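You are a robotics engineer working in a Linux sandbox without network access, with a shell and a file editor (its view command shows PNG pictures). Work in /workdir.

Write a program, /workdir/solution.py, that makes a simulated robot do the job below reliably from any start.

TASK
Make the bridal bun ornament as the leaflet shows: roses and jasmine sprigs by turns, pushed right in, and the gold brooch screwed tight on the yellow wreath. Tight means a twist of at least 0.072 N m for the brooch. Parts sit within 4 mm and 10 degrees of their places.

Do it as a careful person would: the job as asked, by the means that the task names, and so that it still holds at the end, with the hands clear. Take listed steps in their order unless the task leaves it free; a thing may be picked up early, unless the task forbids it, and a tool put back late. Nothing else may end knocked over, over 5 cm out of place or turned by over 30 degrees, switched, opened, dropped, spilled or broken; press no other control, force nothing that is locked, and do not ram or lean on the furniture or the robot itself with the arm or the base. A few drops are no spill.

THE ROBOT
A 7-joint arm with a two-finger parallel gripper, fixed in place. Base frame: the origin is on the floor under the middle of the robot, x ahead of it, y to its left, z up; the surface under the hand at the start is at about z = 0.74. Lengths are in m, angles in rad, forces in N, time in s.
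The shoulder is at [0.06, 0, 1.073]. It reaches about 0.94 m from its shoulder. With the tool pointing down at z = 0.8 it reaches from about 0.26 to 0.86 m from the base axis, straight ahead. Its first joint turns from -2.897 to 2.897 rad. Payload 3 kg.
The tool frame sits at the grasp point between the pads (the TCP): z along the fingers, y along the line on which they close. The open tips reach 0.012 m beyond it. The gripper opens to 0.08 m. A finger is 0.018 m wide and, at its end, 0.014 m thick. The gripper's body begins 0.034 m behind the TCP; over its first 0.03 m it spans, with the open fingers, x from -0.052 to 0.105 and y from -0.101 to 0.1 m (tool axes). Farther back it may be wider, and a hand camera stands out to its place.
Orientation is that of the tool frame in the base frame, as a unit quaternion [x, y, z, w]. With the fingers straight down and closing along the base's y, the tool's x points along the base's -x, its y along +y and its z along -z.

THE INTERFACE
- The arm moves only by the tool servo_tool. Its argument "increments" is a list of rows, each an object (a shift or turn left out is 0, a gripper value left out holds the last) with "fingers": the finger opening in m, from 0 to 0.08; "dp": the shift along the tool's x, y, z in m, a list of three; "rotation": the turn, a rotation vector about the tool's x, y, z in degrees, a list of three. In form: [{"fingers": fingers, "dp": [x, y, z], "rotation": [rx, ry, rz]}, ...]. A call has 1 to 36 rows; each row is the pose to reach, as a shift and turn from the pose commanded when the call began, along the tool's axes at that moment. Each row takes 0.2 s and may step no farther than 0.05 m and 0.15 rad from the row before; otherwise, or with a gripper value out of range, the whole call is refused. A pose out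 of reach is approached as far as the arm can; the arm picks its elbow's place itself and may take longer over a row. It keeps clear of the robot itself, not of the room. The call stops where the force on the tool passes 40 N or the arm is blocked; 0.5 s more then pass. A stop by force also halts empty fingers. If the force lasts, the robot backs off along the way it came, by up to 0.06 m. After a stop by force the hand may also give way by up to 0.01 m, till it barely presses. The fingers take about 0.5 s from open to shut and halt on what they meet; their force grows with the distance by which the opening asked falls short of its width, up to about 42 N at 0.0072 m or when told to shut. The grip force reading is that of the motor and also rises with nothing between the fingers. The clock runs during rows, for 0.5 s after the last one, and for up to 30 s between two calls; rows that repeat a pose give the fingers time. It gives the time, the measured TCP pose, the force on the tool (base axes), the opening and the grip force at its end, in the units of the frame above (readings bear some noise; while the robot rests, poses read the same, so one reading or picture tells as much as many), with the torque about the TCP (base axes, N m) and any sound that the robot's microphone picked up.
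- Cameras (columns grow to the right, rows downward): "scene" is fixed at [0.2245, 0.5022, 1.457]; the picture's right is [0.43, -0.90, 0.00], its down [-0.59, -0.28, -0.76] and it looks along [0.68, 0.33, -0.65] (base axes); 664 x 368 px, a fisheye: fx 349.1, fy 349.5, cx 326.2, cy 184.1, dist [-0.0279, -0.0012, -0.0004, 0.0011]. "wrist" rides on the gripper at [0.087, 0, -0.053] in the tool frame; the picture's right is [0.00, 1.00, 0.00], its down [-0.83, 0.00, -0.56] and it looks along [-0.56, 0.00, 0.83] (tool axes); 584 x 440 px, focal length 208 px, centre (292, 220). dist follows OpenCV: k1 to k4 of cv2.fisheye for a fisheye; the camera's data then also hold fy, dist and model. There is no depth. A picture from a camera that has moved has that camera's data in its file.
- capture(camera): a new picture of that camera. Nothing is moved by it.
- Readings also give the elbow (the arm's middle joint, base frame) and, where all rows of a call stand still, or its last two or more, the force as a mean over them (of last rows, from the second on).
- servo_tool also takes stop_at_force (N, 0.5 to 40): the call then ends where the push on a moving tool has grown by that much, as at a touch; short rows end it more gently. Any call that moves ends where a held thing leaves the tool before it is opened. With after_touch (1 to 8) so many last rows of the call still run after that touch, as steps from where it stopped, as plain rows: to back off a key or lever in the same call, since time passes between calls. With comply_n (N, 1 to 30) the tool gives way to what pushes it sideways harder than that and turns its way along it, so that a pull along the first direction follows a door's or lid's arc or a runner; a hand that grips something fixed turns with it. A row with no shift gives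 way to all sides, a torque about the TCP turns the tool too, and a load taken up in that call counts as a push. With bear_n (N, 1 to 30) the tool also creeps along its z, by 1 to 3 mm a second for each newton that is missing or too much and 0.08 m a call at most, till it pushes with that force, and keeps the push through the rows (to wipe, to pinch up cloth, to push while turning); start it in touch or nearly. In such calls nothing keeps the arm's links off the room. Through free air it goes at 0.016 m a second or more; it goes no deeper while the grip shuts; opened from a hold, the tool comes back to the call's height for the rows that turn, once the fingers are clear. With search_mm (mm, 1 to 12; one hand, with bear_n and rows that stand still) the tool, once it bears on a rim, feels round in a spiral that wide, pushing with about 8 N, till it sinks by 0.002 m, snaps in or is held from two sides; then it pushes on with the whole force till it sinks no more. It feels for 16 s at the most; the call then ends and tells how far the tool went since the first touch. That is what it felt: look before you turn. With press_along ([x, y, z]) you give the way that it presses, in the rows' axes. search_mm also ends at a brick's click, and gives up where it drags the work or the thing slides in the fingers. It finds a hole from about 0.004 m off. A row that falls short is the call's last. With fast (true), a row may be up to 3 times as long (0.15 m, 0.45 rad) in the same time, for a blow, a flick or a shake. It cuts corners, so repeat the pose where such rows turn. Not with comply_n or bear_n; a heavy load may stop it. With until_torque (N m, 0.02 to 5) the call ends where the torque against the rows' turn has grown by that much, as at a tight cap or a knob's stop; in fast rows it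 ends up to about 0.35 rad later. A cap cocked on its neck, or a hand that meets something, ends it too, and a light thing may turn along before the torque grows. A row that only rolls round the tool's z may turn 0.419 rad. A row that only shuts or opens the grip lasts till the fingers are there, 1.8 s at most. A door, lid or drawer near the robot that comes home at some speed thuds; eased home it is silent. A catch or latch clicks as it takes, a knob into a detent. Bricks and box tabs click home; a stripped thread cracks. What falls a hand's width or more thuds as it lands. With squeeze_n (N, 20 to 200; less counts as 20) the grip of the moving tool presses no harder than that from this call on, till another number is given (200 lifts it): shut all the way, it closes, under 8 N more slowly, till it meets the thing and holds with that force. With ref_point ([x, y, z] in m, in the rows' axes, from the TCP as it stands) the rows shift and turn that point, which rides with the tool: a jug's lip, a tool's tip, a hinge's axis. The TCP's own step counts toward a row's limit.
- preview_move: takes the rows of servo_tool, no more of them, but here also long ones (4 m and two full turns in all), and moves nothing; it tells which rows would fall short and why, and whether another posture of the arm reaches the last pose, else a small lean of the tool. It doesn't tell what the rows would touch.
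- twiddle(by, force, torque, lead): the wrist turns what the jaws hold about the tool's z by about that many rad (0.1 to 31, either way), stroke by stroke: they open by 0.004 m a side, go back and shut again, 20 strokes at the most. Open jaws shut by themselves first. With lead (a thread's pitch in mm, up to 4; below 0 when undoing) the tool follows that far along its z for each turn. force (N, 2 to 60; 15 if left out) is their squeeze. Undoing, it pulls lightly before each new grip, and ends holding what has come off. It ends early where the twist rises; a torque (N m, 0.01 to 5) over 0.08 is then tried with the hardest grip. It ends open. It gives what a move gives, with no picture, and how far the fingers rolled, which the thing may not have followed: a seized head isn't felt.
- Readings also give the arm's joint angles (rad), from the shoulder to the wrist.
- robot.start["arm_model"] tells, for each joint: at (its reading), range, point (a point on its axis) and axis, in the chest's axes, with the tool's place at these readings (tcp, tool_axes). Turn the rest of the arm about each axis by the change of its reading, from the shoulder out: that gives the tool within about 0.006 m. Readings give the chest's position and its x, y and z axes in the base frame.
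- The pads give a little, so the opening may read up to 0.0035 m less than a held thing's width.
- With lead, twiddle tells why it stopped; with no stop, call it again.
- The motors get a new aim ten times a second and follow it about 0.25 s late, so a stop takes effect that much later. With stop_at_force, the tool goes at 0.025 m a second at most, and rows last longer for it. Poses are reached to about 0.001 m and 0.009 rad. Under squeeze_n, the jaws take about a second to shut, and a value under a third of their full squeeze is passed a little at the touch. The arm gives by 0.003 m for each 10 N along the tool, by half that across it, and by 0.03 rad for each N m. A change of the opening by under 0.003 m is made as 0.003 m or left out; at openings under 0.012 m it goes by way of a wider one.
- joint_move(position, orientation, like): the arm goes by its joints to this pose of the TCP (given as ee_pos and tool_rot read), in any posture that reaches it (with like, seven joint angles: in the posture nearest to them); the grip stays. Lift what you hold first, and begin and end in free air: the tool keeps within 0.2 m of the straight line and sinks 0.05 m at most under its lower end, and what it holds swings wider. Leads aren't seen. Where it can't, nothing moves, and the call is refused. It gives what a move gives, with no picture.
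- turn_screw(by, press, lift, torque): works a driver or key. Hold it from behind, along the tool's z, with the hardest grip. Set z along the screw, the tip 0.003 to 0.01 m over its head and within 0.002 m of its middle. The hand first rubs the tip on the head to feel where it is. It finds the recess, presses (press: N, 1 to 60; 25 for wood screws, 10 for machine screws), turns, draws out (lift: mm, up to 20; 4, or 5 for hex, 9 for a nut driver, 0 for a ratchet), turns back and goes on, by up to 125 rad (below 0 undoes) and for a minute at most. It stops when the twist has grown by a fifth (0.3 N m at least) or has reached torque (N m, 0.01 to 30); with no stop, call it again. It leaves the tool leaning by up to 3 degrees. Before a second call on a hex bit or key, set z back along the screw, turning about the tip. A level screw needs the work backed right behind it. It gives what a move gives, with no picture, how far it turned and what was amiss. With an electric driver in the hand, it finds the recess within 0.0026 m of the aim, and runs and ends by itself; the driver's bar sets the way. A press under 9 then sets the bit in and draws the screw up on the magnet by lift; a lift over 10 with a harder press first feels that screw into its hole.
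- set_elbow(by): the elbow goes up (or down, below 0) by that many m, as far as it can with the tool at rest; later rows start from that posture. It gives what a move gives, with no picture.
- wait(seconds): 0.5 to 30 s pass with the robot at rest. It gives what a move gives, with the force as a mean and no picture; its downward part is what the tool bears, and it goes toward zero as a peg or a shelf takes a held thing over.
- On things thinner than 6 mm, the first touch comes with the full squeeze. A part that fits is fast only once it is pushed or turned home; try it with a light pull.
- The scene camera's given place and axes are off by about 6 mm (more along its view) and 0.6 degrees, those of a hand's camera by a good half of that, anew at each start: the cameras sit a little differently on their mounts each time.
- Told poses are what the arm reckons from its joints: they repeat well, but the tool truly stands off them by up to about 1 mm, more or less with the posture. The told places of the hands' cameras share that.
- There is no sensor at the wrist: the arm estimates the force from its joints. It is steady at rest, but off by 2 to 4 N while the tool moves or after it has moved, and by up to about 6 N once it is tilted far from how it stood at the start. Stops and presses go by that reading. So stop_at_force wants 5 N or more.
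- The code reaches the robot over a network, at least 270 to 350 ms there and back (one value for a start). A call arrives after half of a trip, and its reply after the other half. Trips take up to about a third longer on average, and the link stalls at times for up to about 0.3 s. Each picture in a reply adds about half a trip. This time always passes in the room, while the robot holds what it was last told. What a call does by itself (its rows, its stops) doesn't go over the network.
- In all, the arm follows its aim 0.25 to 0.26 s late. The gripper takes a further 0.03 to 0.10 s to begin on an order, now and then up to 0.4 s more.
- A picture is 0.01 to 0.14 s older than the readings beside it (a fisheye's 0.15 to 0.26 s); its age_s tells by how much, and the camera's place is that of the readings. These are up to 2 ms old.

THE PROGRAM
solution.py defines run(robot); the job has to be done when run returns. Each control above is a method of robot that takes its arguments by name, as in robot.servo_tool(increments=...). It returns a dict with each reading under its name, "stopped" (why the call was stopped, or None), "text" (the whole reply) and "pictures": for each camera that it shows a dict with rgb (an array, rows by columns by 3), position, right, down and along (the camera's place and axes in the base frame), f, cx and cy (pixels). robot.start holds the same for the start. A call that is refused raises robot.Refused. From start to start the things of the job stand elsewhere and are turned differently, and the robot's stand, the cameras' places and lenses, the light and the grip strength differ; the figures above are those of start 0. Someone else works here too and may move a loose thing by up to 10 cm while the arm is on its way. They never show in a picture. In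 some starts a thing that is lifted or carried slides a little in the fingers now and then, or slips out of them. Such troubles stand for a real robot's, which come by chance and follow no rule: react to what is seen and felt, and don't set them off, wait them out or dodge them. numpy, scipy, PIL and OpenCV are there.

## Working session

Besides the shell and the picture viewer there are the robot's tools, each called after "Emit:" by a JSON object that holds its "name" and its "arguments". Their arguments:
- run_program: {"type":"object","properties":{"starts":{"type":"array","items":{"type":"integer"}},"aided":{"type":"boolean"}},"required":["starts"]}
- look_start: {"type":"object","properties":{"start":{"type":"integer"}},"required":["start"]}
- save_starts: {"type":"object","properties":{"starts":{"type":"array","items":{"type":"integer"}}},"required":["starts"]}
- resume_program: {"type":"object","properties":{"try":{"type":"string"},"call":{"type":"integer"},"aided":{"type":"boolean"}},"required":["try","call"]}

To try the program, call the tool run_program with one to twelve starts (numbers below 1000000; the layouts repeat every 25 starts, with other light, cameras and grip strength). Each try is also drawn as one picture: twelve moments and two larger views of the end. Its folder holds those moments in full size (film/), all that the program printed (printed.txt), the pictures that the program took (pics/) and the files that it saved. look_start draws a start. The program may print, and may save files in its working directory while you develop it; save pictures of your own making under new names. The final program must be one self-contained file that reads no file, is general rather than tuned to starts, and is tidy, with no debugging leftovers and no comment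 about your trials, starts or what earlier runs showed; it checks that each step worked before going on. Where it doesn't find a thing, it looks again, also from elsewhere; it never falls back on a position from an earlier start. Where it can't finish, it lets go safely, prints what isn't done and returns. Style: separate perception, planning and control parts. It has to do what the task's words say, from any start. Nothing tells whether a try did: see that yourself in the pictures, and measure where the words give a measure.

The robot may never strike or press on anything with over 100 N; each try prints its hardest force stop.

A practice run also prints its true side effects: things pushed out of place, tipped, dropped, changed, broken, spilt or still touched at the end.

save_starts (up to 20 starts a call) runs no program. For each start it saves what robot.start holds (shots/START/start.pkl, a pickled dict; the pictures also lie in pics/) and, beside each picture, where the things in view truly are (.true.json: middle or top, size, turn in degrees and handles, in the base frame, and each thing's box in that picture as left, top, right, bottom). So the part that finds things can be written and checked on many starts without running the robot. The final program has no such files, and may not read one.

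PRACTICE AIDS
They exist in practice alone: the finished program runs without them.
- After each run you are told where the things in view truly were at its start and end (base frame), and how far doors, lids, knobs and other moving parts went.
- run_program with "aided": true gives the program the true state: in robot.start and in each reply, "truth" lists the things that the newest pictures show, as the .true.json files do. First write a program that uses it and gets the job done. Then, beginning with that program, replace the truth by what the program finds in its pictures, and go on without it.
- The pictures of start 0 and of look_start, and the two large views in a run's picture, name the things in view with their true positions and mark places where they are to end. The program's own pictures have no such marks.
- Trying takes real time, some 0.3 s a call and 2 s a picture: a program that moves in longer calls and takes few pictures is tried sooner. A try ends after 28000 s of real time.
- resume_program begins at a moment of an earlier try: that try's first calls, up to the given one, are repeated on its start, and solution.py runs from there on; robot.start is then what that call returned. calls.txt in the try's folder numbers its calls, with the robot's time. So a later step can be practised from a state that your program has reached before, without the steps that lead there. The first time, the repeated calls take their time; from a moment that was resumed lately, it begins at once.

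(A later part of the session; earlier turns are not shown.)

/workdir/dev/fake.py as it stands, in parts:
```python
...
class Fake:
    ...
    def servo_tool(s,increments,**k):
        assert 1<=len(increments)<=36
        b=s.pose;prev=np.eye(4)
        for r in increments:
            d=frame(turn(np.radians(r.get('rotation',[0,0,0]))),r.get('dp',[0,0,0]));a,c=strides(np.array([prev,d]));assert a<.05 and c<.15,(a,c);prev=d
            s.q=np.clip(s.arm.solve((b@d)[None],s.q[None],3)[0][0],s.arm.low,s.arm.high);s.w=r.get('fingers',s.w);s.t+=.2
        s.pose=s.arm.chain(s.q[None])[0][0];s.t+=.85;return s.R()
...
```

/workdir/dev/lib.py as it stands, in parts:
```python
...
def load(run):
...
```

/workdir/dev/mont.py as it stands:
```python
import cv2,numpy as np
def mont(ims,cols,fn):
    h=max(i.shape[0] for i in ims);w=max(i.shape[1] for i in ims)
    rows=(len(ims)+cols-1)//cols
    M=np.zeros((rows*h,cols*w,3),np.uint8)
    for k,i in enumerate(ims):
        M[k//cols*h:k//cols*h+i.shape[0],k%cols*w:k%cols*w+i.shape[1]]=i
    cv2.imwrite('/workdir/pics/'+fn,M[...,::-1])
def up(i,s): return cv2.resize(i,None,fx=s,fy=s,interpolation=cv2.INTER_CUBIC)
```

```bash
cd /workdir; cat src/20_arm.py src/24_grasp.py
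```

```text
# =============================================================================
# Planning
# =============================================================================

FAR, ROUTE_ROOM, CRUISE_Z, STRAIGHT_ELBOW = 0.04, 0.014, 1.1, 0.47
STATE_SCALE = np.array([1.0, 1.0, 1.0, 0.15, 0.15, 0.15, 0.0])
CLEAR_SIGHT = np.radians(20.0)
HOVER, PICK_ROOM = 0.045, (0.0005, 0.004)
RETRY_COST, REGRIP_COST, GOOD_COST = 2.0, 3.0, 5.5
ROLLS, FINE_ROLLS = np.radians(np.arange(0, 360, 10)), np.radians(np.arange(0, 360, 5))
SLANTS = np.radians([*range(-170, 181, 10), 35, 45, 55])

# The bounds of a makeshift grip: the tool's yaw, its pitch and its cant, and where the pin's head
# lies across and along the fingers.
MAKESHIFT_BOUNDS = np.array([(-4.0, -0.8, -0.38, -0.005, 0.004), (4.0, 1.0, 0.38, 0.005, 0.017)])

# Where the camera stops to survey the bench, in the board's frame: (target, eye, yaw in degrees).
FRONT_STOPS = [((x, -0.03, 0), (0.9 * x, -0.14, 0.25), 90) for x in (0.28, -0.28)]
BUN_STOPS = [((0, 0, 0.03), eye, yaw) for eye, yaw in (
    ((-0.02, -0.01, 0.22), 20), ((0, -0.14, 0.2), 90), ((0.07, -0.02, 0.22), 175),
    ((0.02, 0.03, 0.24), 265))]
BACK_STOPS = [((x, 0.01, 0), (x, 0.04, 0.27), 255) for x in (-0.24, 0.26)]
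SURVEY_STOPS = [FRONT_STOPS[0], ((0, -0.03, 0), (0, -0.14, 0.25), 90), FRONT_STOPS[1],
                BACK_STOPS[0], BUN_STOPS[3], BACK_STOPS[1]]
WIDER_STOPS = [((x, y, 0), (0.9 * x, y - 0.06, 0.22), yaw) for x, y, yaw in (
    (0.44, 0.08, 200), (0.44, -0.08, 150), (0.14, -0.1, 120), (-0.14, -0.1, 120), (-0.42, -0.08, 130),
    (-0.38, 0.08, 140), (-0.12, 0.1, 230), (0.12, 0.1, 230))]


@dataclass(frozen=True)
class Handling:
    """How a kind of part is handled. Where there is a choice, each option ends with its cost."""
    width: float      # between the fingers
    pinch: float      # the opening that holds it without harm
    depths: tuple     # of its middle between the fingers
    openings: tuple   # of the fingers before they grip
    layings: tuple    # how far its axis may rise (degrees) as it is laid down, and its height then
    hover: float      # the height over its seat from which it goes straight in
    engaged: float    # the height under which the seat guides it
    probe: float      # the height at which that is checked
    shortfalls: tuple  # how far short of its seat it is let go
    release: float    # the opening that lets it go there
    room: tuple       # the least and the ample room for the hand there


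PIN_HANDLING = Handling(
    width=0.027, pinch=0.0205, depths=((0.004, 0.0), (0.0065, 0.25), (0.009, 1.2)),
    openings=((0.037, 0.0), (0.032, 0.5)),
    layings=((0, 0.015, 0.1), (15, 0.0155, 0.0), (-10, 0.0155, 0.3), (-20, 0.0155, 1.5), (30, 0.023, 1.0),
             (50, 0.034, 3.0), (-48, 0.015, 4.0), (-90, 0.012, 6.0)),
    hover=0.045, engaged=0.0233, probe=0.0165, shortfalls=((0.003, 0.0), (0.008, 0.5), (0.012, 1.2)),
    release=0.032, room=(0.002, 0.007))
HANDLING = {
    "rose": PIN_HANDLING,
    "jasmine": PIN_HANDLING,
    "wreath": Handling(
        width=0.057, pinch=0.049, depths=((0.004, 0.0),), openings=((0.07, 0.0), (0.063, 0.5)),
        layings=((90, 0.014, 0.0),), hover=0.05, engaged=0.0175, probe=0.014, shortfalls=((0.014, 0.0),),
        release=0.0595, room=(-0.004, 0.002)),
    "brooch": Handling(
        width=0.0315, pinch=0.028, depths=((0.002, 0.0),), openings=((0.045, 0.0), (0.038, 0.5)),
        layings=((90, 0.021, 0.0),), hover=0.035, engaged=0.0095, probe=0.004, shortfalls=((0.004, 0.0),),
        release=0.048, room=(0.0, 0.007))}


class Arm:
    """The arm's kinematics, for many postures at once."""

    def __init__(self, start):
        model = start["arm_model"]
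        chest = frame(np.transpose(start["chest axes"]), start["chest position"])
        self.reading = np.array(model["at"])
        self.low, self.high = np.transpose(model["range"])
        self.low[3] = max(self.low[3], STRAIGHT_ELBOW)
        self.points = carry(chest, model["point"])
        self.axes = unit(np.array(model["axis"]) @ chest[:3, :3].T)
        tool_axes = Rotation.from_matrix(np.transpose(model["tool_axes"])).as_matrix()
        self.tool = chest @ frame(tool_axes, model["tcp"])
        self.shoulder = self.points[0]

    def chain(self, joints):
        """The tool's poses, and a point on each joint's axis with that axis."""
        pose = np.tile(np.eye(4), (len(joints), 1, 1))
        points, axes = [], []
        for point, axis, angles in zip(self.points, self.axes, (joints - self.reading).T):
            points.append(pose[:, :3, :3] @ point + pose[:, :3, 3])
            axes.append(pose[:, :3, :3] @ axis)
            rotation = turn(np.outer(angles, axis))
            pose = pose @ frame(rotation, point - rotation @ point)
        return pose @ self.tool, np.stack(points, 1), np.stack(axes, 1)

    def solve(self, poses, joints, steps, mobility=np.ones(7)):
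        """Postures near the given ones that reach the poses, and by how far they miss."""
        for step in range(steps + 1):
            tool, points, axes = self.chain(joints)
            error = np.hstack([poses[:, :3, 3] - tool[:, :3, 3],
                               0.2 * rotvec_of(poses[:, :3, :3] @ tool[:, :3, :3].swapaxes(1, 2))])
            if step < steps:
                effect = np.concatenate([np.cross(axes, tool[:, None, :3, 3] - points), 0.2 * axes], 2)
                moving = effect * mobility[:, None]
                gram = effect.swapaxes(1, 2) @ moving + 2e-5 * np.eye(6)
                change = (moving @ np.linalg.solve(gram, error[..., None]))[..., 0]
                joints = joints + change / np.maximum(1.0, np.abs(change).max(1, keepdims=True) / 0.4)
        return joints, norm(error)

    def bearing(self, points):
        offset = points - self.shoulder
        return np.arctan2(offset[..., 1], offset[..., 0])

    def roll(self, poses):
        """The tool's yaw against the arm's bearing, within the last joint's range."""
        middle = -(self.low[6] + self.high[6]) / 2
        yaw, _ = yaw_and_lean(poses[..., :3, :3])
        return middle + wrap(yaw - self.bearing(poses[..., :3, 3]) - middle)

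    def postures(self, poses):
        """For each pose the elbow-up posture and its strain; infinite if out of easy reach."""
        seed = np.tile([0.0, 0.7, 0.0, 1.6, 0.0, 0.8, 0.0], (len(poses), 1))
        seed[:, 0] = self.bearing(poses[:, :3, 3] - 0.2 * poses[:, :3, 2])
        seed[:, 6] = -self.roll(poses)
        joints, miss = self.solve(poses, seed, 14, np.array([1, 1, 0.15, 1, 0.6, 1, 0.6]))
        room = np.minimum(joints - self.low, self.high - joints).min(1)
        strain = (ramp(-joints[:, 3], -1.0, -0.6) + ramp(-room, -0.45, -0.15)
                  + ramp(-np.abs(joints[:, 5]), -0.35, -0.1) * (0.3 + np.abs(joints[:, 4]))
                  + 0.3 * np.abs(joints[:, 4]) + np.abs(joints[:, 2]))
        easy = (miss < 0.001) & (room > 0.15) & (np.abs(joints[:, 4]) < 1.9) & (np.abs(joints[:, 2]) < 0.7)
        return joints, np.where(easy, strain, np.inf)

    def balls(self, joints):
        """The centres of balls that cover the wrist, the forearm and the elbow, and their radii."""
        tool, points, axes = self.chain(joints)
        tip, fingers = tool[:, :3, 3], tool[:, :3, 2]
        elbow, wrist, forearm, hinge = points[:, 3], points[:, 5], axes[:, 4], axes[:, 5]
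        centres = [tip - 0.17 * fingers, tip - 0.21 * fingers, tip - 0.25 * fingers, wrist,
                   wrist + 0.075 * hinge, wrist - 0.075 * hinge,
                   wrist - 0.1 * forearm, wrist - 0.2 * forearm, wrist - 0.3 * forearm, elbow]
        radii = [0.047, 0.047, 0.047, 0.055, 0.056, 0.056, 0.08, 0.08, 0.07, 0.09]
        return np.stack(centres, 1), np.array(radii)




@dataclass
class Grip:
    """A way to hold a part: the part in the tool's frame, how wide it is between the fingers,
    their opening while they hold it and beforehand, and what speaks against holding it so."""
    held: Part
    width: float
    pinch: float
    opening: float
    cost: float


@dataclass
class Placing:
    """Where a held part is let go: the part there, the tool's pose, the shift from there to
    where the last straight move begins, the fingers' opening after, and the seat if it is one."""
    part: Part
    pose: np.ndarray
    back: np.ndarray
    opening: float
    cost: float
    seat: object = None

    def way(self):
        return np.array([shifted(self.pose, share * self.back) for share in (1.0, 0.5, 0.0)])


@dataclass
class Pick:
    """A part, how it is to be gripped and the tool's pose for that."""
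    part: Part
    grip: Grip
    pose: np.ndarray
    cost: float

    @property
    def opening(self):
        return self.grip.opening

    def undone(self):
        """The placing that puts the part back."""
        return Placing(self.part, self.pose, HOVER * UP, self.opening, 20.0)

    def way(self):
        return self.undone().way()


def holding_poses(held, part, rolls):
    """The tool's poses that put the held part where `part` is, one for each roll about its
    axis; at no roll the tool stands the most upright."""
    inner = np.column_stack([*across(held.axis), held.axis])
    outer = np.column_stack([*across(part.axis), part.axis])
    rotations = outer @ turn(np.outer(np.add(rolls, np.pi), UP)) @ inner.T
    return frame(rotations, part.centre - rotations @ held.centre)


def aligned(pose, held, part):
    """The pose nearest to the given one that puts the held part where `part` is."""
    axis = pose[:3, :3] @ held.axis
    rotation = turn(unit(np.cross(axis, part.axis)) * angle_between(axis, part.axis)) @ pose[:3, :3]
    return frame(rotation, part.centre - rotation @ held.centre)


def grips_of(kind, slant):
    """The square grips of a part whose underside points `slant` off the fingers, towards the
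    camera: deep and shallow ones, with more and with less room."""
    how, grips = HANDLING[kind], []
    for depth, shallow in how.depths:
        held = Part(kind, depth * UP, -turn([0.0, slant, 0.0]) @ UP)
        if np.min(held.balls[:, 2] - held.balls[:, 3]) > PALM:
            grips += [Grip(held, how.width, how.pinch, opening, shallow + narrow) for opening, narrow in how.openings]
    return grips


def square_picks(arm, obstacles, part):
    """The square picks of a part that there is room and reach for."""
    slants = SLANTS if part.kind in PIN_KINDS else SLANTS[np.abs(SLANTS) < 0.6]
    grips, picks = [grip for slant in slants for grip in grips_of(part.kind, slant)], []
    for opening in {grip.opening for grip in grips}:
        tries = []
        for grip in (grip for grip in grips if grip.opening == opening):
            poses = holding_poses(grip.held, part, FINE_ROLLS)
            tries += [(grip, pose) for pose in poses[(poses[:, 2, 2] < -0.5) & (np.abs(poses[:, 2, 1]) < 0.36)]]
        if tries:
            poses = np.array([pose for _, pose in tries])
            costs = pose_costs(arm, obstacles, poses, (opening, grips[0].pinch), PICK_ROOM, HOVER * UP)
            costs += 4 * np.abs(poses[:, 2, 1]) + [grip.cost for grip, _ in tries]
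            picks += [Pick(part, *tries[k], costs[k]) for k in ranked(costs)]
    return picks


def makeshift_poses(pin, tries):
    """The tool's poses for makeshift grips of a pin's head, and what speaks against each. A
    fingertip may push the stalk aside a little."""
    yaw, pitch, cant, offset, depth = tries.T
    rotations = tool_rotation(yaw, pitch[:, None] * heading(yaw) + cant[:, None] * heading(yaw + np.pi / 2))
    skew = rotations[:, :, 1] @ pin.axis
    heads = np.column_stack([offset, -(HEAD_TOP + CALYX_FOOT) / 2 * skew ** 3, depth])
    poses = frame(rotations, pin.centre - (rotations @ heads[..., None])[..., 0])
    aside = -Obstacles([], pin.balls[-5:]).hand_gap(poses, 0.034)
    costs = (np.interp(depth, (0.0065, 0.009, 0.013, 0.017), (0.2, 1.2, 3.0, 7.0)) + 200 * np.abs(offset)
             + 4 * np.abs(cant) + np.minimum(6 * np.abs(skew), 3.0) + 400 * np.maximum(aside, 0))
    return poses, np.where(aside < 0.004, costs, np.inf)


def makeshift_picks(arm, obstacles, pin):
    """Picks of a pin's head from any side, by a search that homes in on what room there is."""
    how, chance = HANDLING[pin.kind], np.random.default_rng(0)
    tries = chance.uniform(*MAKESHIFT_BOUNDS, (6000, 5))
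    for least, spread in ((-0.008, 0.05), (-0.004, 0.03), (-0.002, 0.02), (-0.0005, 0.01)):
        poses, doubts = makeshift_poses(pin, tries)
        costs = pose_costs(arm, obstacles, poses, (how.openings[-1][0], how.pinch), (least, 0.004), HOVER * UP)
        kept = tries[ranked(costs + 0.15 * doubts)[:250]]
        if not len(kept):
            return []
        young = chance.choice(kept, 1000) + chance.normal(0, spread, (1000, 5)) * [3, 2, 1.5, 0.04, 0.04]
        tries = np.vstack([kept, np.clip(young, *MAKESHIFT_BOUNDS)])
    poses, doubts = makeshift_poses(pin, tries)
    picks = []
    for opening, narrow in how.openings:
        costs = pose_costs(arm, obstacles, poses, (opening, how.pinch), PICK_ROOM, HOVER * UP) + doubts + narrow
        picks += [Pick(pin, Grip(pin.moved(np.linalg.inv(poses[k])), how.width, how.pinch, opening, doubts[k]),
                       poses[k], costs[k]) for k in ranked(costs)[:40]]
    return picks


def seated_part(bench, seat):
    """The part that belongs in a seat, pushed right home."""
    if seat in SEATED_TOPS:
        return Part(seat, SEATED_TOPS[seat] * UP, UP).moved(bench.bun)
    mouths, axes = eyelets()
    return Part(PIN_KINDS[seat % 2], mouths[seat] + SEATED_HEIGHT * axes[seat], axes[seat]).moved(bench.bun)


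def can_seat(grip):
    """Whether a grip holds a part squarely and pointing ahead: a pin with its stem and the
    wreath with its face in the camera's sight, and the brooch right along the tool."""
    x, y, z = -grip.held.axis
    if grip.held.kind in PIN_KINDS:
        return abs(y) < 0.2 and z > 0.3 and x > -0.25 and grip.held.centre[2] < 0.011
    return x < 0.05 and z > (0.995 if grip.held.kind == "brooch" else 0.8)


def sight_costs(obstacles, poses, point):
    """What speaks against each pose in that something comes between the camera and a point
    of the tool's frame."""
    sight = np.linspace(point, CAMERA_ON_TOOL, 30)[3:]
    gaps = obstacles.gap(sight @ poses[:, :3, :3].swapaxes(1, 2) + poses[:, None, :3, 3]).min(1)
    return np.where(gaps > 0.0, 1.5 * ramp(-gaps, -0.01, 0.0), np.inf)


def seatings(arm, obstacles, bench, grip, seats):
    """The ways to bring a held part to one of the seats, the best first. Where the fingers
    don't fit between its neighbours, it is let go before it is home."""
    how, placings = HANDLING[grip.held.kind], []
    for seat in seats if can_seat(grip) else ():
        home = seated_part(bench, seat)
        poses = holding_poses(grip.held, home, ROLLS)
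        poses = poses[poses[:, 2, 2] < -0.45]
        doubts = 1 + poses[:, 2, 2]
        if home.kind in PIN_KINDS:
            doubts += sight_costs(obstacles, shifted(poses, how.probe * home.axis), grip.held.centre)
            doubts += sight_costs(obstacles, shifted(poses, how.hover * home.axis), grip.held.at(-0.026))
        poses, doubts = poses[np.isfinite(doubts)], doubts[np.isfinite(doubts)]
        for short, cost in how.shortfalls:
            ends, back = shifted(poses, short * home.axis), (how.hover - short) * home.axis
            costs = cost + doubts + pose_costs(arm, obstacles, ends, (how.release,), how.room, back)
            placings += [Placing(home.raised(short), ends[k], back, how.release, costs[k], seat)
                         for k in ranked(costs)[:18 // len(seats)]]
    return sorted(placings, key=lambda placing: placing.cost)


def resting_places(arm, obstacles, bench, kind):
    """Clear spots on the board where a part is easy to take up for the bun, as (cost, spot,
    the level direction that its axis should have)."""
    spots = table_grid(bench.board, 0.0)[::10, ::10].reshape(-1, 3)
    spots = spots[np.all(np.abs(local(bench.board, spots)[:, :2]) < BOARD_HALF - 0.022, axis=1)]
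    grip, places = grips_of(kind, np.radians(40) if kind in PIN_KINDS else 0.0)[-2], []
    room = np.min(cdist(spots, obstacles.balls[:, :3]) - obstacles.balls[:, 3], axis=1) - grip.width / 2
    spots, room = spots[room > 0.015], room[room > 0.015]
    for way in heading(np.radians(np.arange(0, 360, 20))):
        part, pose = laid(grip.held, 0 * UP, way, *HANDLING[kind].layings[0][:2])
        costs = pose_costs(arm, obstacles, shifted(pose, spots), (grip.width + 0.023,), (0.0005, 0.004))
        costs += ramp(-room, -0.037, -0.015)
        if kind in PIN_KINDS:
            tips = spots + part.at(PIN_TIP)
            costs[(obstacles.gap(tips) < 0.012) | (bench.floor_at(tips) < bench.board[2, 3])] = np.inf
        places += [(costs[k], spots[k], way) for k in ranked(costs)[:2]]
    return places


def laid(held, spot, way, rise, height):
    """A held part over a spot with its axis risen from the level `way`, and the tool's pose."""
    rise = np.radians(rise)
    part = Part(held.kind, spot + height * UP, unit((np.cos(rise) + 1e-4) * way + np.sin(rise) * UP))
    return part, holding_poses(held, part, [0.0])[0]


def layings(arm, obstacles, grip, places):
    """The ways to lay a held part down in one of the resting places, the best first."""
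    opening = grip.width + 0.012
    placings = [Placing(*laid(grip.held, spot, way, rise, height), HOVER * UP, opening, cost + doubt)
                for (cost, spot, way), (rise, height, doubt) in product(places, HANDLING[grip.held.kind].layings)]
    placings = [placing for placing in placings if placing.pose[2, 2] < -0.5]
    if not placings:
        return []
    poses = np.array([placing.pose for placing in placings])
    costs = pose_costs(arm, obstacles, poses, (opening,), (0.001, 0.005))
    costs += [placing.cost for placing in placings]
    return [replace(placings[k], cost=costs[k]) for k in ranked(costs)]


def likeness(pose, others):
    """How many of the other poses are much like this one."""
    steps = np.linalg.inv(pose) @ np.reshape(others, (-1, 4, 4))
    return np.sum((norm(steps[:, :3, 3]) < 0.012) & (np.trace(steps, axis1=1, axis2=2) > 3.9))


def with_sequels(arm, obstacles, bench, picks, seats, places):
    """The picks, the best first, costed with the best that can follow each: bringing the part
    to a seat, or else laying it down for a better grip in one of the places."""
    plans, sequels, best = [], {}, np.inf
    for pick in sorted(picks, key=lambda pick: pick.cost):
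        key = (can_seat(pick.grip), *np.round(pick.grip.held.axis / 0.05))
        if key not in sequels and pick.cost < best + 1:
            follow, extra = seatings(arm, obstacles, bench, pick.grip, seats), 0.0
            if not follow and pick.cost + REGRIP_COST < best + 1:
                follow, extra = layings(arm, obstacles, pick.grip, places), REGRIP_COST
            sequels[key] = follow[0].cost + extra if follow else np.inf
        cost = pick.cost + sequels.get(key, np.inf)
        if np.isfinite(cost):
            plans.append(replace(pick, cost=cost))
            best = min(best, cost)
    return sorted(plans, key=lambda pick: pick.cost)


def finishings(arm, obstacles, home, height):
    """The ways to get at a part that sits `height` over its home: with shut fingertips on a
    pin's head, with the fingertips astride the post on the wreath, and round the brooch."""
    if home.kind in PIN_KINDS:
        depth, opening, slants = FINGERTIP + HEAD_TOP, 0.0, (0, -10, 10, -20, 20, -30, 30)
    elif home.kind == "wreath":
        depth, opening, slants = FINGERTIP, 0.012, (0, -10)
    else:
        depth, opening, slants = 0.002 + height, HANDLING["brooch"].release, (0,)
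    placings, back = [], (0.014 + max(height, 0.01)) * home.axis
    for slant in np.radians(slants):
        touched = Part(home.kind, (depth + 0.005 * abs(slant)) * UP, -turn([0, slant, 0]) @ UP)
        poses = holding_poses(touched, home, ROLLS)
        costs = pose_costs(arm, obstacles, poses, (opening,), (0.0, 0.007), back) + 8 * abs(slant)
        placings += [Placing(home, poses[k], back, opening, costs[k]) for k in ranked(costs)]
    return placings


def hemmed_in(arm, bench, part):
    """Whether a loose part lies so near the bun that the pins in it will leave no good grip."""
    if norm(part.centre - bench.bun[:3, 3]) > 0.17:
        return False
    obstacles = obstacles_at(bench, [seated_part(bench, seat) for seat in range(10)])
    return all(pick.cost > REGRIP_COST for pick in square_picks(arm, obstacles, part))


def in_order(arm, pose, options, tried):
    """Picks or placings in the order of their cost, with the way there and the wrist's turn
    added; one that is like a pose already tried comes late."""
    def effort(option):
        start, end = pose_states(arm, np.array([pose, option.pose]))
        return (option.cost + 0.15 * abs(end[3] - start[3]) + 2 * norm(end[:3] - start[:3])
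                + RETRY_COST * likeness(option.pose, tried))
    return sorted(options, key=effort)
```

```bash
cd /workdir; cat dev/s11.py; cat dev/lib.py | head -60; head -5 runs/034_start28/calls.txt; wc -l runs/034_start28/calls.txt; grep -n -A12 'TAKE' runs/034_start28/dbg.txt | grep 'TAKE\|take w2\|take w1' | cut -c1-170 | head -70
```

```text
exec(open('/workdir/dev/rt.py').read())
def run(robot):
    j=resumed(robot,'029_start4',74);s=j.scout;rig=j.rig
    o=pickle.load(open('/workdir/runs/029_start4/log.pkl','rb'))[75][1]
    rig.grip=Grip(Part(*o['held']),.027,.0205,.037,0)
    home=seated_part(s.bench,9);p0=rig.pose
    def tr(tag):
        v=rig.view();t=[t for t in v.truth if 'jasm' in t['name'] and t['centre'][2]>.8];b=[t for t in v.truth if 'pad' in t['name']]
        if t:
            d=np.array(t[0]['centre'])-home.at(-.016)
            print(tag,v.n,'h %.1f'%(d@home.axis*1000),'lat',mm([d@ex,d@ey]),t[0]['tilt'],rig.reply['force'],rig.reply['grip_force'],b and b[0]['centre'])
        else: print(tag,v.n,'unseen')
    ey=p0[:3,1];ex=np.cross(ey,home.axis)
    try:
        tr('start')
        def go(h,ax=0,ay=0,step=.002):
            a=turn(np.radians(ax)*ex+np.radians(ay)*ey)@home.axis;tip=home.at(h+PIN_TIP)
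            rig.slide(aligned(p0,rig.held,Part('jasmine',tip-PIN_TIP*a,a)),step);tr((h,ax,ay))
        go(.0205)
        rig.grip=None
        rig.set_fingers(.034);rig.slide(shifted(rig.pose,.045*home.axis));tr('back')
        up=home.raised(.021);s.loose=[p for p in s.loose]+[up]
        pl=j.go_to(pressings(rig.arm,s.obstacles(up),home.raised(.021)),0.0);tr('over')
        for h in (.025,.022,.02,.019,.018,.017,.016,.015,.013,.011,.008,.005,.002,0,-.001,-.002,-.003):
            rig.slide(shifted(pl.pose,(h-.021)*home.axis),.002);tr((h,round(float(np.array(rig.reply['force'])@home.axis),1)))
            if np.array(rig.reply['force'])@home.axis>22: break
        rig.slide(pl.way()[0]);tr('end')
    finally: save(s)
import glob,pickle,sys,json,time
sys.path.insert(0,'/workdir/dev')
for _f in sorted(glob.glob('/workdir/src/*.py')): exec(compile(open(_f).read(),_f,'exec'))
from mont import *
np.set_printoptions(precision=4,suppress=True,linewidth=170)
def load(run):
    L=pickle.load(open(f'/workdir/runs/{run}/log.pkl','rb'));m=Camera();V=[]
    for t,o in L:
        p=o['pictures']['wrist']
        if 'last' in o:
            l=o['last'];tool=frame(Rotation.from_quat(l['tool_rot']).as_matrix(),l['ee_pos']);w=l['grip_width']
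        else:
            c=frame(np.column_stack([p['right'],p['down'],p['along']]),p['position'])
            tool=c@np.linalg.inv(frame(np.column_stack([[0,1,0],[-.828,0,-.561],[-.561,0,.828]]),[0.086,0.001,-0.055]));w=0.08
        v=View(p,m,tool,w);v.tag=t;v.truth=o.get('truth');V.append(v)
    return V,m
def full(run):
    V,m=load(run);w=pickle.load(open(f'/workdir/runs/{run}/world.pkl','rb'));vars(m).update(w[2])
    return V,Bench(**w[0]),[Part(**p) for p in w[1]],Arm(w[3])
OFF={'rose':-0.016,'jasmine':-0.016,'wreath':-0.0057,'brooch':-0.008}
def match(p,truth):
    c=p.at(OFF[p.kind]);t=min([t for t in truth if p.kind in t['name']],key=lambda t:norm(c-t['centre']))
    return (c-t['centre'])*1000,np.degrees(angle_between(p.axis,UP))-t['tilt'],t['tilt']
def crop(v,p,parts=(),r=0.05,n=240):
    u=v.project(p);h=r*v.focal/max(local(v.pose,p)[2],0.03);s=n/2/h
    g=np.stack(np.meshgrid((np.arange(n)-n/2)/s,(np.arange(n)-n/2)/s),-1)+u
    im=np.uint8(v.at_pixels(g)).copy()
    for q in parts:
        if q.kind in OUTLINES:
            for t,pts,_ in outline_of(v,q):
                for w in (v.project(pts)-u)*s+n/2: cv2.circle(im,(int(round(w[0])),int(round(w[1]))),0,(255,255,0),-1)
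        else: cv2.drawMarker(im,tuple(int(round(x)) for x in (v.project(q.centre)-u)*s+n/2),(0,255,0),0,8)
    return im
1 0.2 s capture
2 4.5 s servo_tool
3 4.8 s capture
4 8.4 s servo_tool
5 8.8 s capture
603 runs/034_start28/calls.txt
25:56s v11 TAKE rose [-55,-95,12] tilt 91 a70d9 c3.9 lean 23 TRUE err [0.2,0.5,-0.2] dtilt 1 (90)
29-  62.1 take w19.5/4.4 F[0,3,0]  stopped in row 1: the held thing left the tool; the commanded pose is now the measured one   
30-  64.1 take w19.5/4.6 F[-1,2,0] err [-0.1,0.0,0.4] 0.2    
65:125s v20 TAKE jasmine [-117,60,13] tilt 90 a93k42d6 c7.3 lean 6 TRUE err [0.5,0.4,0.1] dtilt -0 (90)
69-  131.6 take w21.8/4.3 F[1,1,1]     
70-  133.6 take w20.8/2.3 F[0,1,0] err [-0.1,-0.4,-0.0] 0.2    
85:172s v23 TAKE rose [291,-82,13] tilt 90 a55d6 c1.2 lean 35 TRUE err [0.1,0.5,0.1] dtilt 0 (90)
89-  178.4 take w19.2/4.2 F[1,-2,1]  stopped in row 1: the held thing left the tool; the commanded pose is now the measured one   
90-  180.4 take w19.2/4.2 F[1,-2,-1] err [-0.4,0.2,-0.3] 0.3    
124:232s v32 TAKE rose [59,114,13] tilt 54 a60d6 c1.5 lean 7 TRUE err [0.5,0.3,-0.2] dtilt -0 (54)
128-  238.6 take w20.5/0.0 F[-1,0,-1]  stopped in row 1: the held thing left the tool; the commanded pose is now the measured one   
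129-  240.6 take w20.2/0.1 F[0,0,0] err [0.1,-0.4,-0.6] 0.2    
141:258s v36 TAKE rose [59,115,13] tilt 54 a60d6 c3.3 lean 7 TRUE err [0.4,0.2,-0.2] dtilt 0 (54)
145-  264.2 take w20.8/1.6 F[0,1,0]     
146-  265.6 take w20.5/1.8 F[0,1,0] err [-2.0,-2.4,-26.3] 0.3 stopped in row 3: the held thing left the tool; the commanded pose is now the measured one   
147-  267.4 take w20.8/1.3 F[0,0,0] err [-0.3,-0.3,0.1] 0.3    
182:322s v45 TAKE rose [88,-134,0] tilt 90 a73k6d6 c4.3 lean 17 TRUE err [0.4,-0.3,-0.3] dtilt 0 (90)
186-  327.9 take w20.2/0.2 F[0,0,1]  stopped in row 1: the held thing left the tool; the commanded pose is now the measured one   
187-  329.9 take w20.8/1.1 F[0,0,1] err [0.1,0.1,-0.2] 0.1    
199:353s v48 TAKE rose [276,-75,13] tilt 72 a45d6 c0.6 lean 27 TRUE err [0.4,0.8,-0.5] dtilt 0 (72)
203-  359.0 take w20.8/1.5 F[-1,1,1]     
204-  361.0 take w20.8/0.7 F[-2,2,1] err [-0.3,-0.0,-0.5] 0.1    
239:417s v57 TAKE rose [-162,137,0] tilt 92 a67k43d11 c12.1 lean 33 TRUE err [-0.6,0.6,0.1] dtilt 2 (90)
243-  423.6 take w18.9/5.1 F[2,1,-1]  stopped in row 1: the held thing left the tool; the commanded pose is now the measured one   
244-  426.1 take w20.2/0.1 F[1,1,-2] err [0.4,0.2,0.1] 0.2    
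262:466s v63 TAKE rose [-131,126,2] tilt 71 a45d6 c4.6 lean 26 TRUE err [-0.4,-0.4,0.2] dtilt -0 (71)
266-  472.2 take w20.5/0.0 F[1,1,-1]  stopped in row 1: the held thing left the tool; the commanded pose is now the measured one   
267-  474.2 take w20.5/0.1 F[0,0,-1] err [-0.4,-0.1,0.0] 0.2    
279:497s v67 TAKE rose [-130,127,2] tilt 71 a47k4d6 c6.2 lean 25 TRUE err [-0.5,-0.4,0.1] dtilt 0 (71)
283-  503.2 take w19.8/1.3 F[0,2,0]  stopped in row 1: the held thing left the tool; the commanded pose is now the measured one   
284-  505.2 take w19.8/1.3 F[1,2,-1] err [0.4,-0.1,0.1] 0.4    
320:569s v76 TAKE jasmine [135,0,44] tilt 0 a-0d4 c0.3 lean 0 TRUE err [0.5,-0.2,0.2] dtilt 0 (0)
324-  575.7 take w20.8/2.3 F[0,2,0]     
325-  577.8 take w20.8/3.0 F[0,1,0] err [0.2,-0.1,0.2] 0.1    
360:632s v85 TAKE jasmine [-251,-72,13] tilt 90 a35d6 c2.4 lean 55 TRUE err [-0.4,0.4,-0.1] dtilt -0 (90)
364-  639.1 take w21.1/2.3 F[0,2,-1]     
365-  641.1 take w21.1/2.5 F[1,1,-2] err [0.1,-0.3,-0.3] 0.2    
399:695s v94 TAKE jasmine [136,-97,14] tilt 57 a35d4 c1.4 lean 22 TRUE err [0.3,0.7,0.3] dtilt -2 (59)
403-  701.7 take w19.8/3.8 F[-2,1,2]  stopped in row 1: the held thing left the tool; the commanded pose is now the measured one   
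404-  703.8 take w19.8/2.9 F[-1,1,1] err [-0.2,0.0,-0.2] 0.2    
439:756s v103 TAKE jasmine [215,-100,12] tilt 90 a90d4 c3.3 lean 0 TRUE err [-0.2,0.1,-0.3] dtilt 0 (90)
443-  762.2 take w21.1/2.3 F[1,1,1]     
444-  764.2 take w21.1/2.5 F[0,1,1] err [-0.1,0.1,-0.8] 0.2    
456:785s v106 TAKE jasmine [276,-75,13] tilt 91 a40d6 c2.4 lean 51 TRUE err [0.8,-0.0,0.1] dtilt 1 (90)
460-  791.8 take w20.5/0.2 F[-2,1,2]  stopped in row 1: the held thing left the tool; the commanded pose is now the measured one   
461-  793.8 take w20.8/0.1 F[-2,1,2] err [0.0,0.1,0.1] 0.2    
500:864s v116 TAKE jasmine [288,-66,12] tilt 90 a90d4 c3.9 lean 0 TRUE err [0.8,0.2,-0.0] dtilt 0 (90)
504-  870.5 take w21.1/2.3 F[0,2,0]     
505-  872.7 take w20.8/1.8 F[0,1,-1] err [0.1,-0.0,-0.5] 0.3    
517:900s v119 TAKE jasmine [254,-79,11] tilt 90 a-90d6 c4.0 lean 0 TRUE err [-0.1,-0.3,0.3] dtilt -0 (90)
521-  906.4 take w21.1/2.1 F[0,0,1]     
522-  908.5 take w21.1/1.9 F[0,1,1] err [-0.1,-0.7,0.1] 0.4    
535:939s v122 TAKE jasmine [250,-75,11] tilt 90 a45d9 c3.3 lean 45 TRUE err [0.5,-0.0,0.6] dtilt 0 (90)
539-  945.0 take w18.9/5.6 F[1,-3,0]  stopped in row 1: the held thing left the tool; the commanded pose is now the measured one   
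540-  947.1 take w18.6/5.4 F[1,-2,0] err [0.4,0.6,-0.1] 0.1    
575:1001s v131 TAKE jasmine [-190,80,12] tilt 90 a70d6 c4.5 lean 20 TRUE err [-0.1,-0.6,-0.3] dtilt 0 (90)
579-  1007.7 take w19.2/4.9 F[1,2,-1]  stopped in row 1: the held thing left the tool; the commanded pose is now the measured one   
580-  1010.0 take w19.2/4.4 F[0,1,0] err [-0.3,0.0,0.1] 0.4    
592:1032s v134 TAKE jasmine [-249,-74,14] tilt 72 a20d6 c1.6 lean 52 TRUE err [-0.0,0.1,0.2] dtilt 0 (72)
596-  1038.6 take w21.1/2.3 F[1,2,-1]     
597-  1040.6 take w20.8/2.5 F[2,2,-2] err [0.8,-0.3,-0.7] 0.2    
632:1094s v143 TAKE wreath [-275,0,21] tilt 0 a-20d4 c0.8 lean 20 TRUE err [0.6,-0.2,-0.6] dtilt 0 (0)
649:1116s v147 TAKE wreath [-275,1,21] tilt 0 a-20d4 c0.9 lean 20 TRUE err [-0.0,0.2,-0.2] dtilt 0 (0)
721:1257s v172 TAKE brooch [270,0,26] tilt 0 a-0d2 c0.1 lean 0 TRUE err [0.3,0.1,-0.7] dtilt 0 (0)
```

```bash
cd /workdir; for r in 27 36; do echo == $r; grep -A8 'TAKE' runs/034_start$r/dbg.txt | grep 'TAKE\|take w2\|take w1' | sed 's/stopped in row \([0-9]*\): the held thing.*/LEFT\1/; s/TRUE err.*//; s/err \[.*\] [0-9.]*//; s/F\[[-0-9,]*\]//' | awk '/TAKE/{printf "\n%s",$0;next}{printf " |%s %s",$3,$4}' | cut -c1-140; done; echo; cat runs/034_start27/printed.txt
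```

```text
== 27

66s v12 TAKE rose [-58,111,13] tilt 91 a89k-22d9 c8.2 lean 9  |w21.8/4.8  |w21.1/3.3 
113s v15 TAKE rose [-126,54,13] tilt 90 a93k-59d6 c8.0 lean 4  |w21.6/5.8  |w21.6/5.4 
155s v18 TAKE jasmine [-120,99,14] tilt 88 a-78k3d4 c6.5 lean 10  |w21.1/2.7 LEFT1 |w21.1/2.4 
187s v21 TAKE rose [315,31,13] tilt 54 a45d6 c1.1 lean 12  |w21.1/2.3  |w21.3/2.1 
246s v30 TAKE rose [36,-186,2] tilt 72 a60d4 c1.6 lean 12  |w21.6/2.6  |w21.3/2.9 
306s v39 TAKE rose [166,-180,1] tilt 90 a60d6 c1.3 lean 30  |w21.3/2.7  |w21.1/2.3 
367s v48 TAKE rose [-269,-82,13] tilt 90 a60d6 c1.3 lean 30  |w21.3/2.1  |w21.1/2.3 
430s v57 TAKE rose [275,-50,13] tilt 91 a35d9 c2.4 lean 56  |w20.9/3.1  |w20.9/2.7 
495s v66 TAKE jasmine [273,75,14] tilt 72 a35d6 c1.3 lean 37  |w21.6/3.0  |w21.6/3.1 
560s v75 TAKE jasmine [204,14,14] tilt 88 a-80d4 c3.5 lean 8  |w20.9/1.6 LEFT1 |w20.9/1.0 
605s v78 TAKE jasmine [274,74,13] tilt 72 a35d6 c1.4 lean 37  |w21.3/2.5  |w21.1/2.2 
671s v87 TAKE jasmine [-160,13,14] tilt 89 a-90d4 c3.8 lean 1  |w20.9/3.1  |w20.9/2.4 
710s v90 TAKE jasmine [-250,-75,12] tilt 91 a35d6 c2.8 lean 56  |w21.1/3.4  |w21.1/2.3 
822s v99 TAKE jasmine [208,-82,13] tilt 89 a-90d6 c6.4 lean 10  |w21.3/2.5  |w21.3/3.0 
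858s v102 TAKE jasmine [275,-84,13] tilt 91 a40d6 c3.0 lean 51  |w20.5/10.8  |w20.7/1.3 LEFT1 |w20.7/1.5 
934s v111 TAKE jasmine [118,-129,-3] tilt 180 a-167d8 c6.8 lean 13  |w21.6/3.5  |w21.3/2.4 
981s v114 TAKE jasmine [287,-76,14] tilt 69 a35d6 c2.1 lean 34  |w20.9/3.3  |w20.9/2.4 
1065s v125 TAKE wreath [-275,0,21] tilt 0 a-20d4 c0.9 lean 20 
1186s v150 TAKE brooch [270,0,26] tilt 0 a-0d2 c0.2 lean 0 
1314s v171 TAKE brooch [275,79,17] tilt 0 a-0d2 c0.1 lean 0 
1742s v214 TAKE jasmine [-6,62,74] tilt 29 a34k7d6 c7.6 lean 33  |w21.1/1.7  |w20.5/0.1 LEFT5
1852s v230 TAKE jasmine [-9,59,76] tilt 0 a-20d9 c7.6 lean 20  |w21.3/3.6  |w20.2/0.1 LEFT5
2042s v258 TAKE jasmine [-23,-36,73] tilt 29 a19k5d6 c7.3 lean 20 
2079s v261 TAKE jasmine [-9,72,78] tilt 34 a32k1d8 c6.4 lean 23  |w20.9/3.2  |w20.0/0.1 LEFT4
2114s v265 TAKE jasmine [-24,-32,73] tilt 32 a2k-11d7 c10.5 lean 21  |w21.3/2.6  |w20.5/0.1 LEFT6
== 36

66s v12 TAKE rose [-34,-133,2] tilt 71 a60d9 c3.6 lean 14  |w20.4/5.8  |w19.9/21.3 LEFT1 |w20.2/0.0 
97s v16 TAKE rose [-23,135,1] tilt 92 a94k48d16 c14.9 lean 1  |w20.4/0.5  |w20.4/0.1 
145s v22 TAKE rose [-26,131,1] tilt 91 a90k57d14 c14.6 lean 2  |w20.4/0.9  |w20.4/0.1 
180s v26 TAKE jasmine [-123,41,12] tilt 90 a71k10d8 c6.3 lean 19  |w21.0/3.3  |w21.0/3.8 
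218s v29 TAKE rose [-30,129,1] tilt 92 a112k42d13 c15.2 lean 15  |w21.8/6.1  |w12.3/0.0 LEFT2
257s v34 TAKE rose [-24,139,-3] tilt 177 a143k17d16 c17.2 lean 39  |w20.7/0.0  |w20.7/0.0 
298s v40 TAKE rose [-208,-83,13] tilt 90 a60d6 c0.9 lean 30  |w20.4/8.8  |w20.4/0.7 LEFT1 |w20.7/1.6 
369s v49 TAKE rose [259,61,13] tilt 91 a60d6 c1.7 lean 31  |w21.6/3.2  |w21.3/2.2 
434s v58 TAKE rose [-269,66,13] tilt 91 a70d9 c2.9 lean 21  |w21.6/2.8  |w21.3/2.6 
508s v67 TAKE rose [-45,-141,0] tilt 90 a87k-20d5 c6.4 lean 3  |w21.3/6.0  |w19.9/1.2 LEFT1 |w21.0/2.6 
543s v70 TAKE rose [250,-75,11] tilt 91 a50d9 c2.5 lean 41  |w21.3/2.3  |w21.0/1.6 
614s v79 TAKE jasmine [135,0,44] tilt 0 a-10d4 c0.2 lean 10  |w21.6/3.6  |w21.3/2.8 
675s v88 TAKE jasmine [162,-104,15] tilt 57 a55d4 c0.8 lean 2  |w21.6/3.1  |w21.3/2.3 
744s v97 TAKE jasmine [-274,-74,13] tilt 72 a20d6 c1.2 lean 52  |w20.4/7.8  |w21.3/2.4 LEFT1 |w21.3/2.7 
816s v106 TAKE jasmine [135,-75,44] tilt 0 a-10d4 c0.6 lean 10  |w17.4/1.8 LEFT1 |w21.0/1.1 
888s v115 TAKE jasmine [-183,106,9] tilt 180 a-165d9 c7.1 lean 15  |w21.6/2.6  |w21.6/3.0 
928s v118 TAKE jasmine [287,-78,14] tilt 70 a35d6 c1.4 lean 35  |w21.3/3.2  |w21.0/2.5 
1002s v127 TAKE wreath [-275,0,21] tilt 0 a-20d4 c0.5 lean 20 
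1052s v136 TAKE brooch [270,0,27] tilt 0 a-0d2 c0.2 lean 0 

Trying again: the bun is not where it was.
Trying again: the bun is not where it was.
Trying again: the jasmine is not in the fingers.
Trying again: the jasmine is not where it was.
Trying again: the jasmine is not in the fingers.
Trying again: the jasmine is not where it was.
Trying again: the hand met something on its way down.
Trying again: the jasmine is not in the fingers.
Trying again: the jasmine is not in the fingers.
Trying again: the rose is not where it was.
Not done: 2 x rose not fitted, 4 x jasmine not fitted.
```

```bash
cd /workdir; awk '$2>226 && $2<246' runs/034_start28/calls.txt; sed -n 120,132p runs/034_start28/dbg.txt | cut -c1-160; python3 -c "
import pickle
L=pickle.load(open('runs/034_start28/log.pkl','rb'))
print(L[32][1]['last']['text'])
print([t for t in L[32][1]['truth'] if 'rose' in t['name']][0])
"
```

```text
98 227.0 s servo_tool
99 227.3 s capture
100 229.5 s servo_tool
101 232.1 s servo_tool
102 232.4 s capture
103 237.1 s servo_tool
104 238.6 s servo_tool
105 240.6 s servo_tool
106 242.0 s wait
107 243.4 s wait
108 244.8 s wait
109 245.1 s capture
  227.0 inspect w80.0/0.1 F[1,2,-1] err [0.3,0.2,0.6] 0.2    
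  view 31 inspect
  229.5 take w36.8/0.1 F[1,2,-1]     
  232.1 take w36.8/0.0 F[-1,1,0] err [-0.0,0.8,-0.3] 0.2    
232s v32 TAKE rose [59,114,13] tilt 54 a60d6 c1.5 lean 7 TRUE err [0.5,0.3,-0.2] dtilt -0 (54)
  view 32 take
 glimpse 32 hover ok 1.00 1.00 d[-0.4,-0.2,0.6] a60d51>a60d51 TRUE err [0.4,-0.4,0.2] dtilt -0 (54)
  237.1 take w36.8/0.0 F[0,0,-1] err [0.4,-0.2,0.2] 0.3    
  238.6 take w20.5/0.0 F[-1,0,-1]  stopped in row 1: the held thing left the tool; the commanded pose is now the measured one   
  240.6 take w20.2/0.1 F[0,0,0] err [0.1,-0.4,-0.6] 0.2    
  242.0 check_hold w20.2/0.0 F[0,0,0]     
  243.4 check_hold w20.2/0.2 F[0,0,0]     
  244.8 check_hold w20.2/0.1 F[0,0,0]     
clock: 232.1
ee_pos: [0.4948, 0.6549, 0.8165]
tool_rot: [0.985, -0.158, -0.047, -0.043]
force: [-0.6, 0.7, 0.5]
wrist_torque: [-0.12, 0.03, -0.16]
grip_width: 0.0368
grip_force: 0.0
joint angles: [0.75, 1.127, 0.37, 1.014, -0.248, 1.011, -1.784]
elbow: [0.2731, 0.239, 1.1391]
joints allow a turn about the tool's z of: [4.189, -1.92]
chest position: [-0.0001, -0.0, 1.0731]
chest axes: [[1.0, 0.0, 0.0], [0.0, 1.0, 0.0], [0.0, 0.0, 1.0]]
{'name': 'rose pin', 'centre': [0.324, 0.452, 0.753], 'size': [0.027, 0.027, 0.052], 'yaw': -65.0, 'tilt': 90, 'foot_top_z': [0.737, 0.769]}
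```

```bash
cd /workdir; cat > dev/s12.py <<'E'
import numpy as np
def run(robot):
    def rows(ws,**k):
        r=robot.servo_tool(increments=[{'fingers':w/1000} for w in ws],**k)
        return f"{r['grip_width']*1000:.1f}/{r['grip_force']}"+(' LEFT%s'%r['stopped'][14:17] if r['stopped'] else ''),r['clock']
    S={'A':[[20.5]],'B':[[29.5],[26.5],[23.5],[20.5]],'C':[list(np.arange(30.5,20,-1.))],'D':[[29.5,26.5,23.5,20.5]],'F':[list(np.arange(29.5,20.2,-.5))]}
    for rep in range(4):
        for n in 'BCDFA':
            _,t=rows([37]);out=[]
            for ws in S[n]: o,t1=rows(ws);out.append(o)
            r=robot.wait(seconds=.5)
            print(n,' | '.join(out),'=> %.1f/%s'%(r['grip_width']*1000,r['grip_force']),'%.1fs'%(t1-t))
    rows([37])
E
echo "exec(open('/workdir/dev/s12.py').read())" > solution.py
```

```text
(no output)
```

Emit:
{"name": "resume_program", "arguments": {"try": "034_start28", "call": 103}}

```text
start 28: the program ran to its end; ended at 361 s after 73 calls; force stops 0; side effects: juda rose5 broken; picture: runs/035_start28/film.png
truly, at the start (base frame, m): rose pin middle [0.324, 0.452, 0.753], turned -65.0 degrees; jasmine sprig middle [0.467, 0.52, 0.78], turned -5.0 degrees; rose pin middle [0.371, 0.825, 0.753], turned 84.0 degrees; jasmine sprig middle [0.318, 0.732, 0.765], turned 122.0 degrees; rose pin middle [0.271, 0.572, 0.765], turned -160.0 degrees; jasmine sprig middle [0.304, 0.82, 0.765], turned -37.0 degrees; rose pin middle [0.508, 0.362, 0.765], turned 48.0 degrees; jasmine sprig middle [0.391, 0.439, 0.757], turned -97.0 degrees; rose pin middle [0.506, 0.651, 0.756], turned 44.0 degrees; jasmine sprig middle [0.446, 0.379, 0.765], turned 151.0 degrees; crown wreath middle [0.177, 0.81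, 0.768], turned -45.0 degrees; brooch middle [0.563, 0.424, 0.771], turned 135.0 degrees
truly, at the end (base frame, m): rose pin middle [0.324, 0.452, 0.753], turned -65.0 degrees; rose pin middle [0.371, 0.825, 0.753], turned 84.0 degrees; jasmine sprig middle [0.158, 0.749, 0.765], turned -61.0 degrees; rose pin middle [0.358, 0.581, 0.81], turned -59.0 degrees; jasmine sprig middle [0.304, 0.82, 0.765], turned -37.0 degrees; rose pin middle [0.42, 0.643, 0.81], turned 66.0 degrees; jasmine sprig middle [0.391, 0.439, 0.757], turned -97.0 degrees; rose pin middle [0.523, 0.647, 0.749], turned 35.0 degrees; jasmine sprig middle [0.446, 0.379, 0.765], turned 151.0 degrees; crown wreath middle [0.177, 0.81, 0.768], turned -45.0 degrees; bun pad middle [0.379, 0.622, 0.793], turned -45.0 degrees; bun board middle [0.372, 0.615, 0.759], turned -45.0 degrees; bun ornament leaflet middle [0.597, 0.81, 0.873], turned -34.0 degrees
B 29.8/0.1 | 26.9/0.1 | 22.4/2.1 LEFT 1: | 20.2/2.5 LEFT 1: => 20.2/2.5 5.4s
C 20.5/0.1 LEFT 11 => 20.5/0.2 3.2s
D 19.5/2.1 LEFT 4: => 19.2/1.7 2.1s
F 20.5/1.8 => 20.5/1.4 10.2s
A 20.5/0.1 => 20.5/0.0 1.2s
B 29.4/0.0 | 26.6/0.1 | 23.4/0.0 | 20.5/0.1 => 20.5/0.1 4.8s
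C 21.4/0.1 => 21.4/0.0 3.2s
D 20.5/0.1 => 20.5/0.0 1.8s
F 20.5/0.1 => 20.5/0.0 4.8s
A 20.5/0.1 => 20.5/0.0 1.2s
B 29.4/0.0 | 26.6/0.0 | 23.4/0.1 | 20.5/0.0 => 20.5/0.1 5.9s
C 21.4/0.1 => 21.4/0.1 3.3s
D 20.5/0.1 => 20.5/0.0 1.8s
F 20.5/0.1 => 20.5/0.0 4.9s
A 20.5/0.0 => 20.5/0.1 1.0s
B 29.4/0.0 | 26.6/0.0 | 23.4/0.0 | 20.5/0.0 => 20.5/0.0 5.1s
C 20.5/0.1 => 20.5/0.1 3.2s
D 20.5/0.0 => 20.5/0.0 1.6s
F 20.5/0.0 => 20.5/0.0 4.8s
A 20.5/0.0 => 20.5/0.0 1.2s
```

```bash
cd /workdir; grep -l squeeze_n dev/*.py runs/*/*.py 2>/dev/null; ls runs; ls runs/035_start28; for r in runs/00[3-9]* runs/01[0-9]*; do echo "$r $(wc -l < $r/printed.txt)"; done | tr '\n' ';'
```

```text
002_start1
004_start0
005_start5
006_start9
007_start11
008_start0
008_start1
008_start2
008_start3
008_start4
008_start5
008_start6
008_start7
009_start0
010_start10
010_start11
010_start12
010_start13
010_start14
010_start15
010_start16
010_start8
010_start9
011_start17
011_start18
011_start19
011_start20
011_start21
011_start22
011_start23
011_start24
012_start4
013_start1
014_start1
015_start1
016_start1
017_start1
018_start1
019_start1
020_start1
021_start1
022_start1
023_start1
024_start1
025_start1
026_start3
027_start0
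027_start3
028_start4
029_start4
030_start4
031_start4
032_start4
033_start4
034_start27
034_start28
034_start36
034_start45
035_start28
calls.txt
film
film.png
printed.txt
solution.py
runs/004_start0 40;runs/005_start5 78;runs/006_start9 190;runs/007_start11 7;runs/008_start0 0;runs/008_start1 0;runs/008_start2 0;runs/008_start3 0;runs/008_start4 0;runs/008_start5 0;runs/008_start6 0;runs/008_start7 0;runs/009_start0 1;runs/010_start10 1;runs/010_start11 1;runs/010_start12 1;runs/010_start13 1;runs/010_start14 1;runs/010_start15 1;runs/010_start16 1;runs/010_start8 1;runs/010_start9 1;runs/011_start17 1;runs/011_start18 1;runs/011_start19 18;runs/011_start20 1;runs/011_start21 1;runs/011_start22 1;runs/011_start23 1;runs/011_start24 1;runs/012_start4 0;runs/013_start1 10;runs/014_start1 10;runs/015_start1 42;runs/016_start1 9;runs/017_start1 10;runs/018_start1 17;runs/019_start1 23;
```

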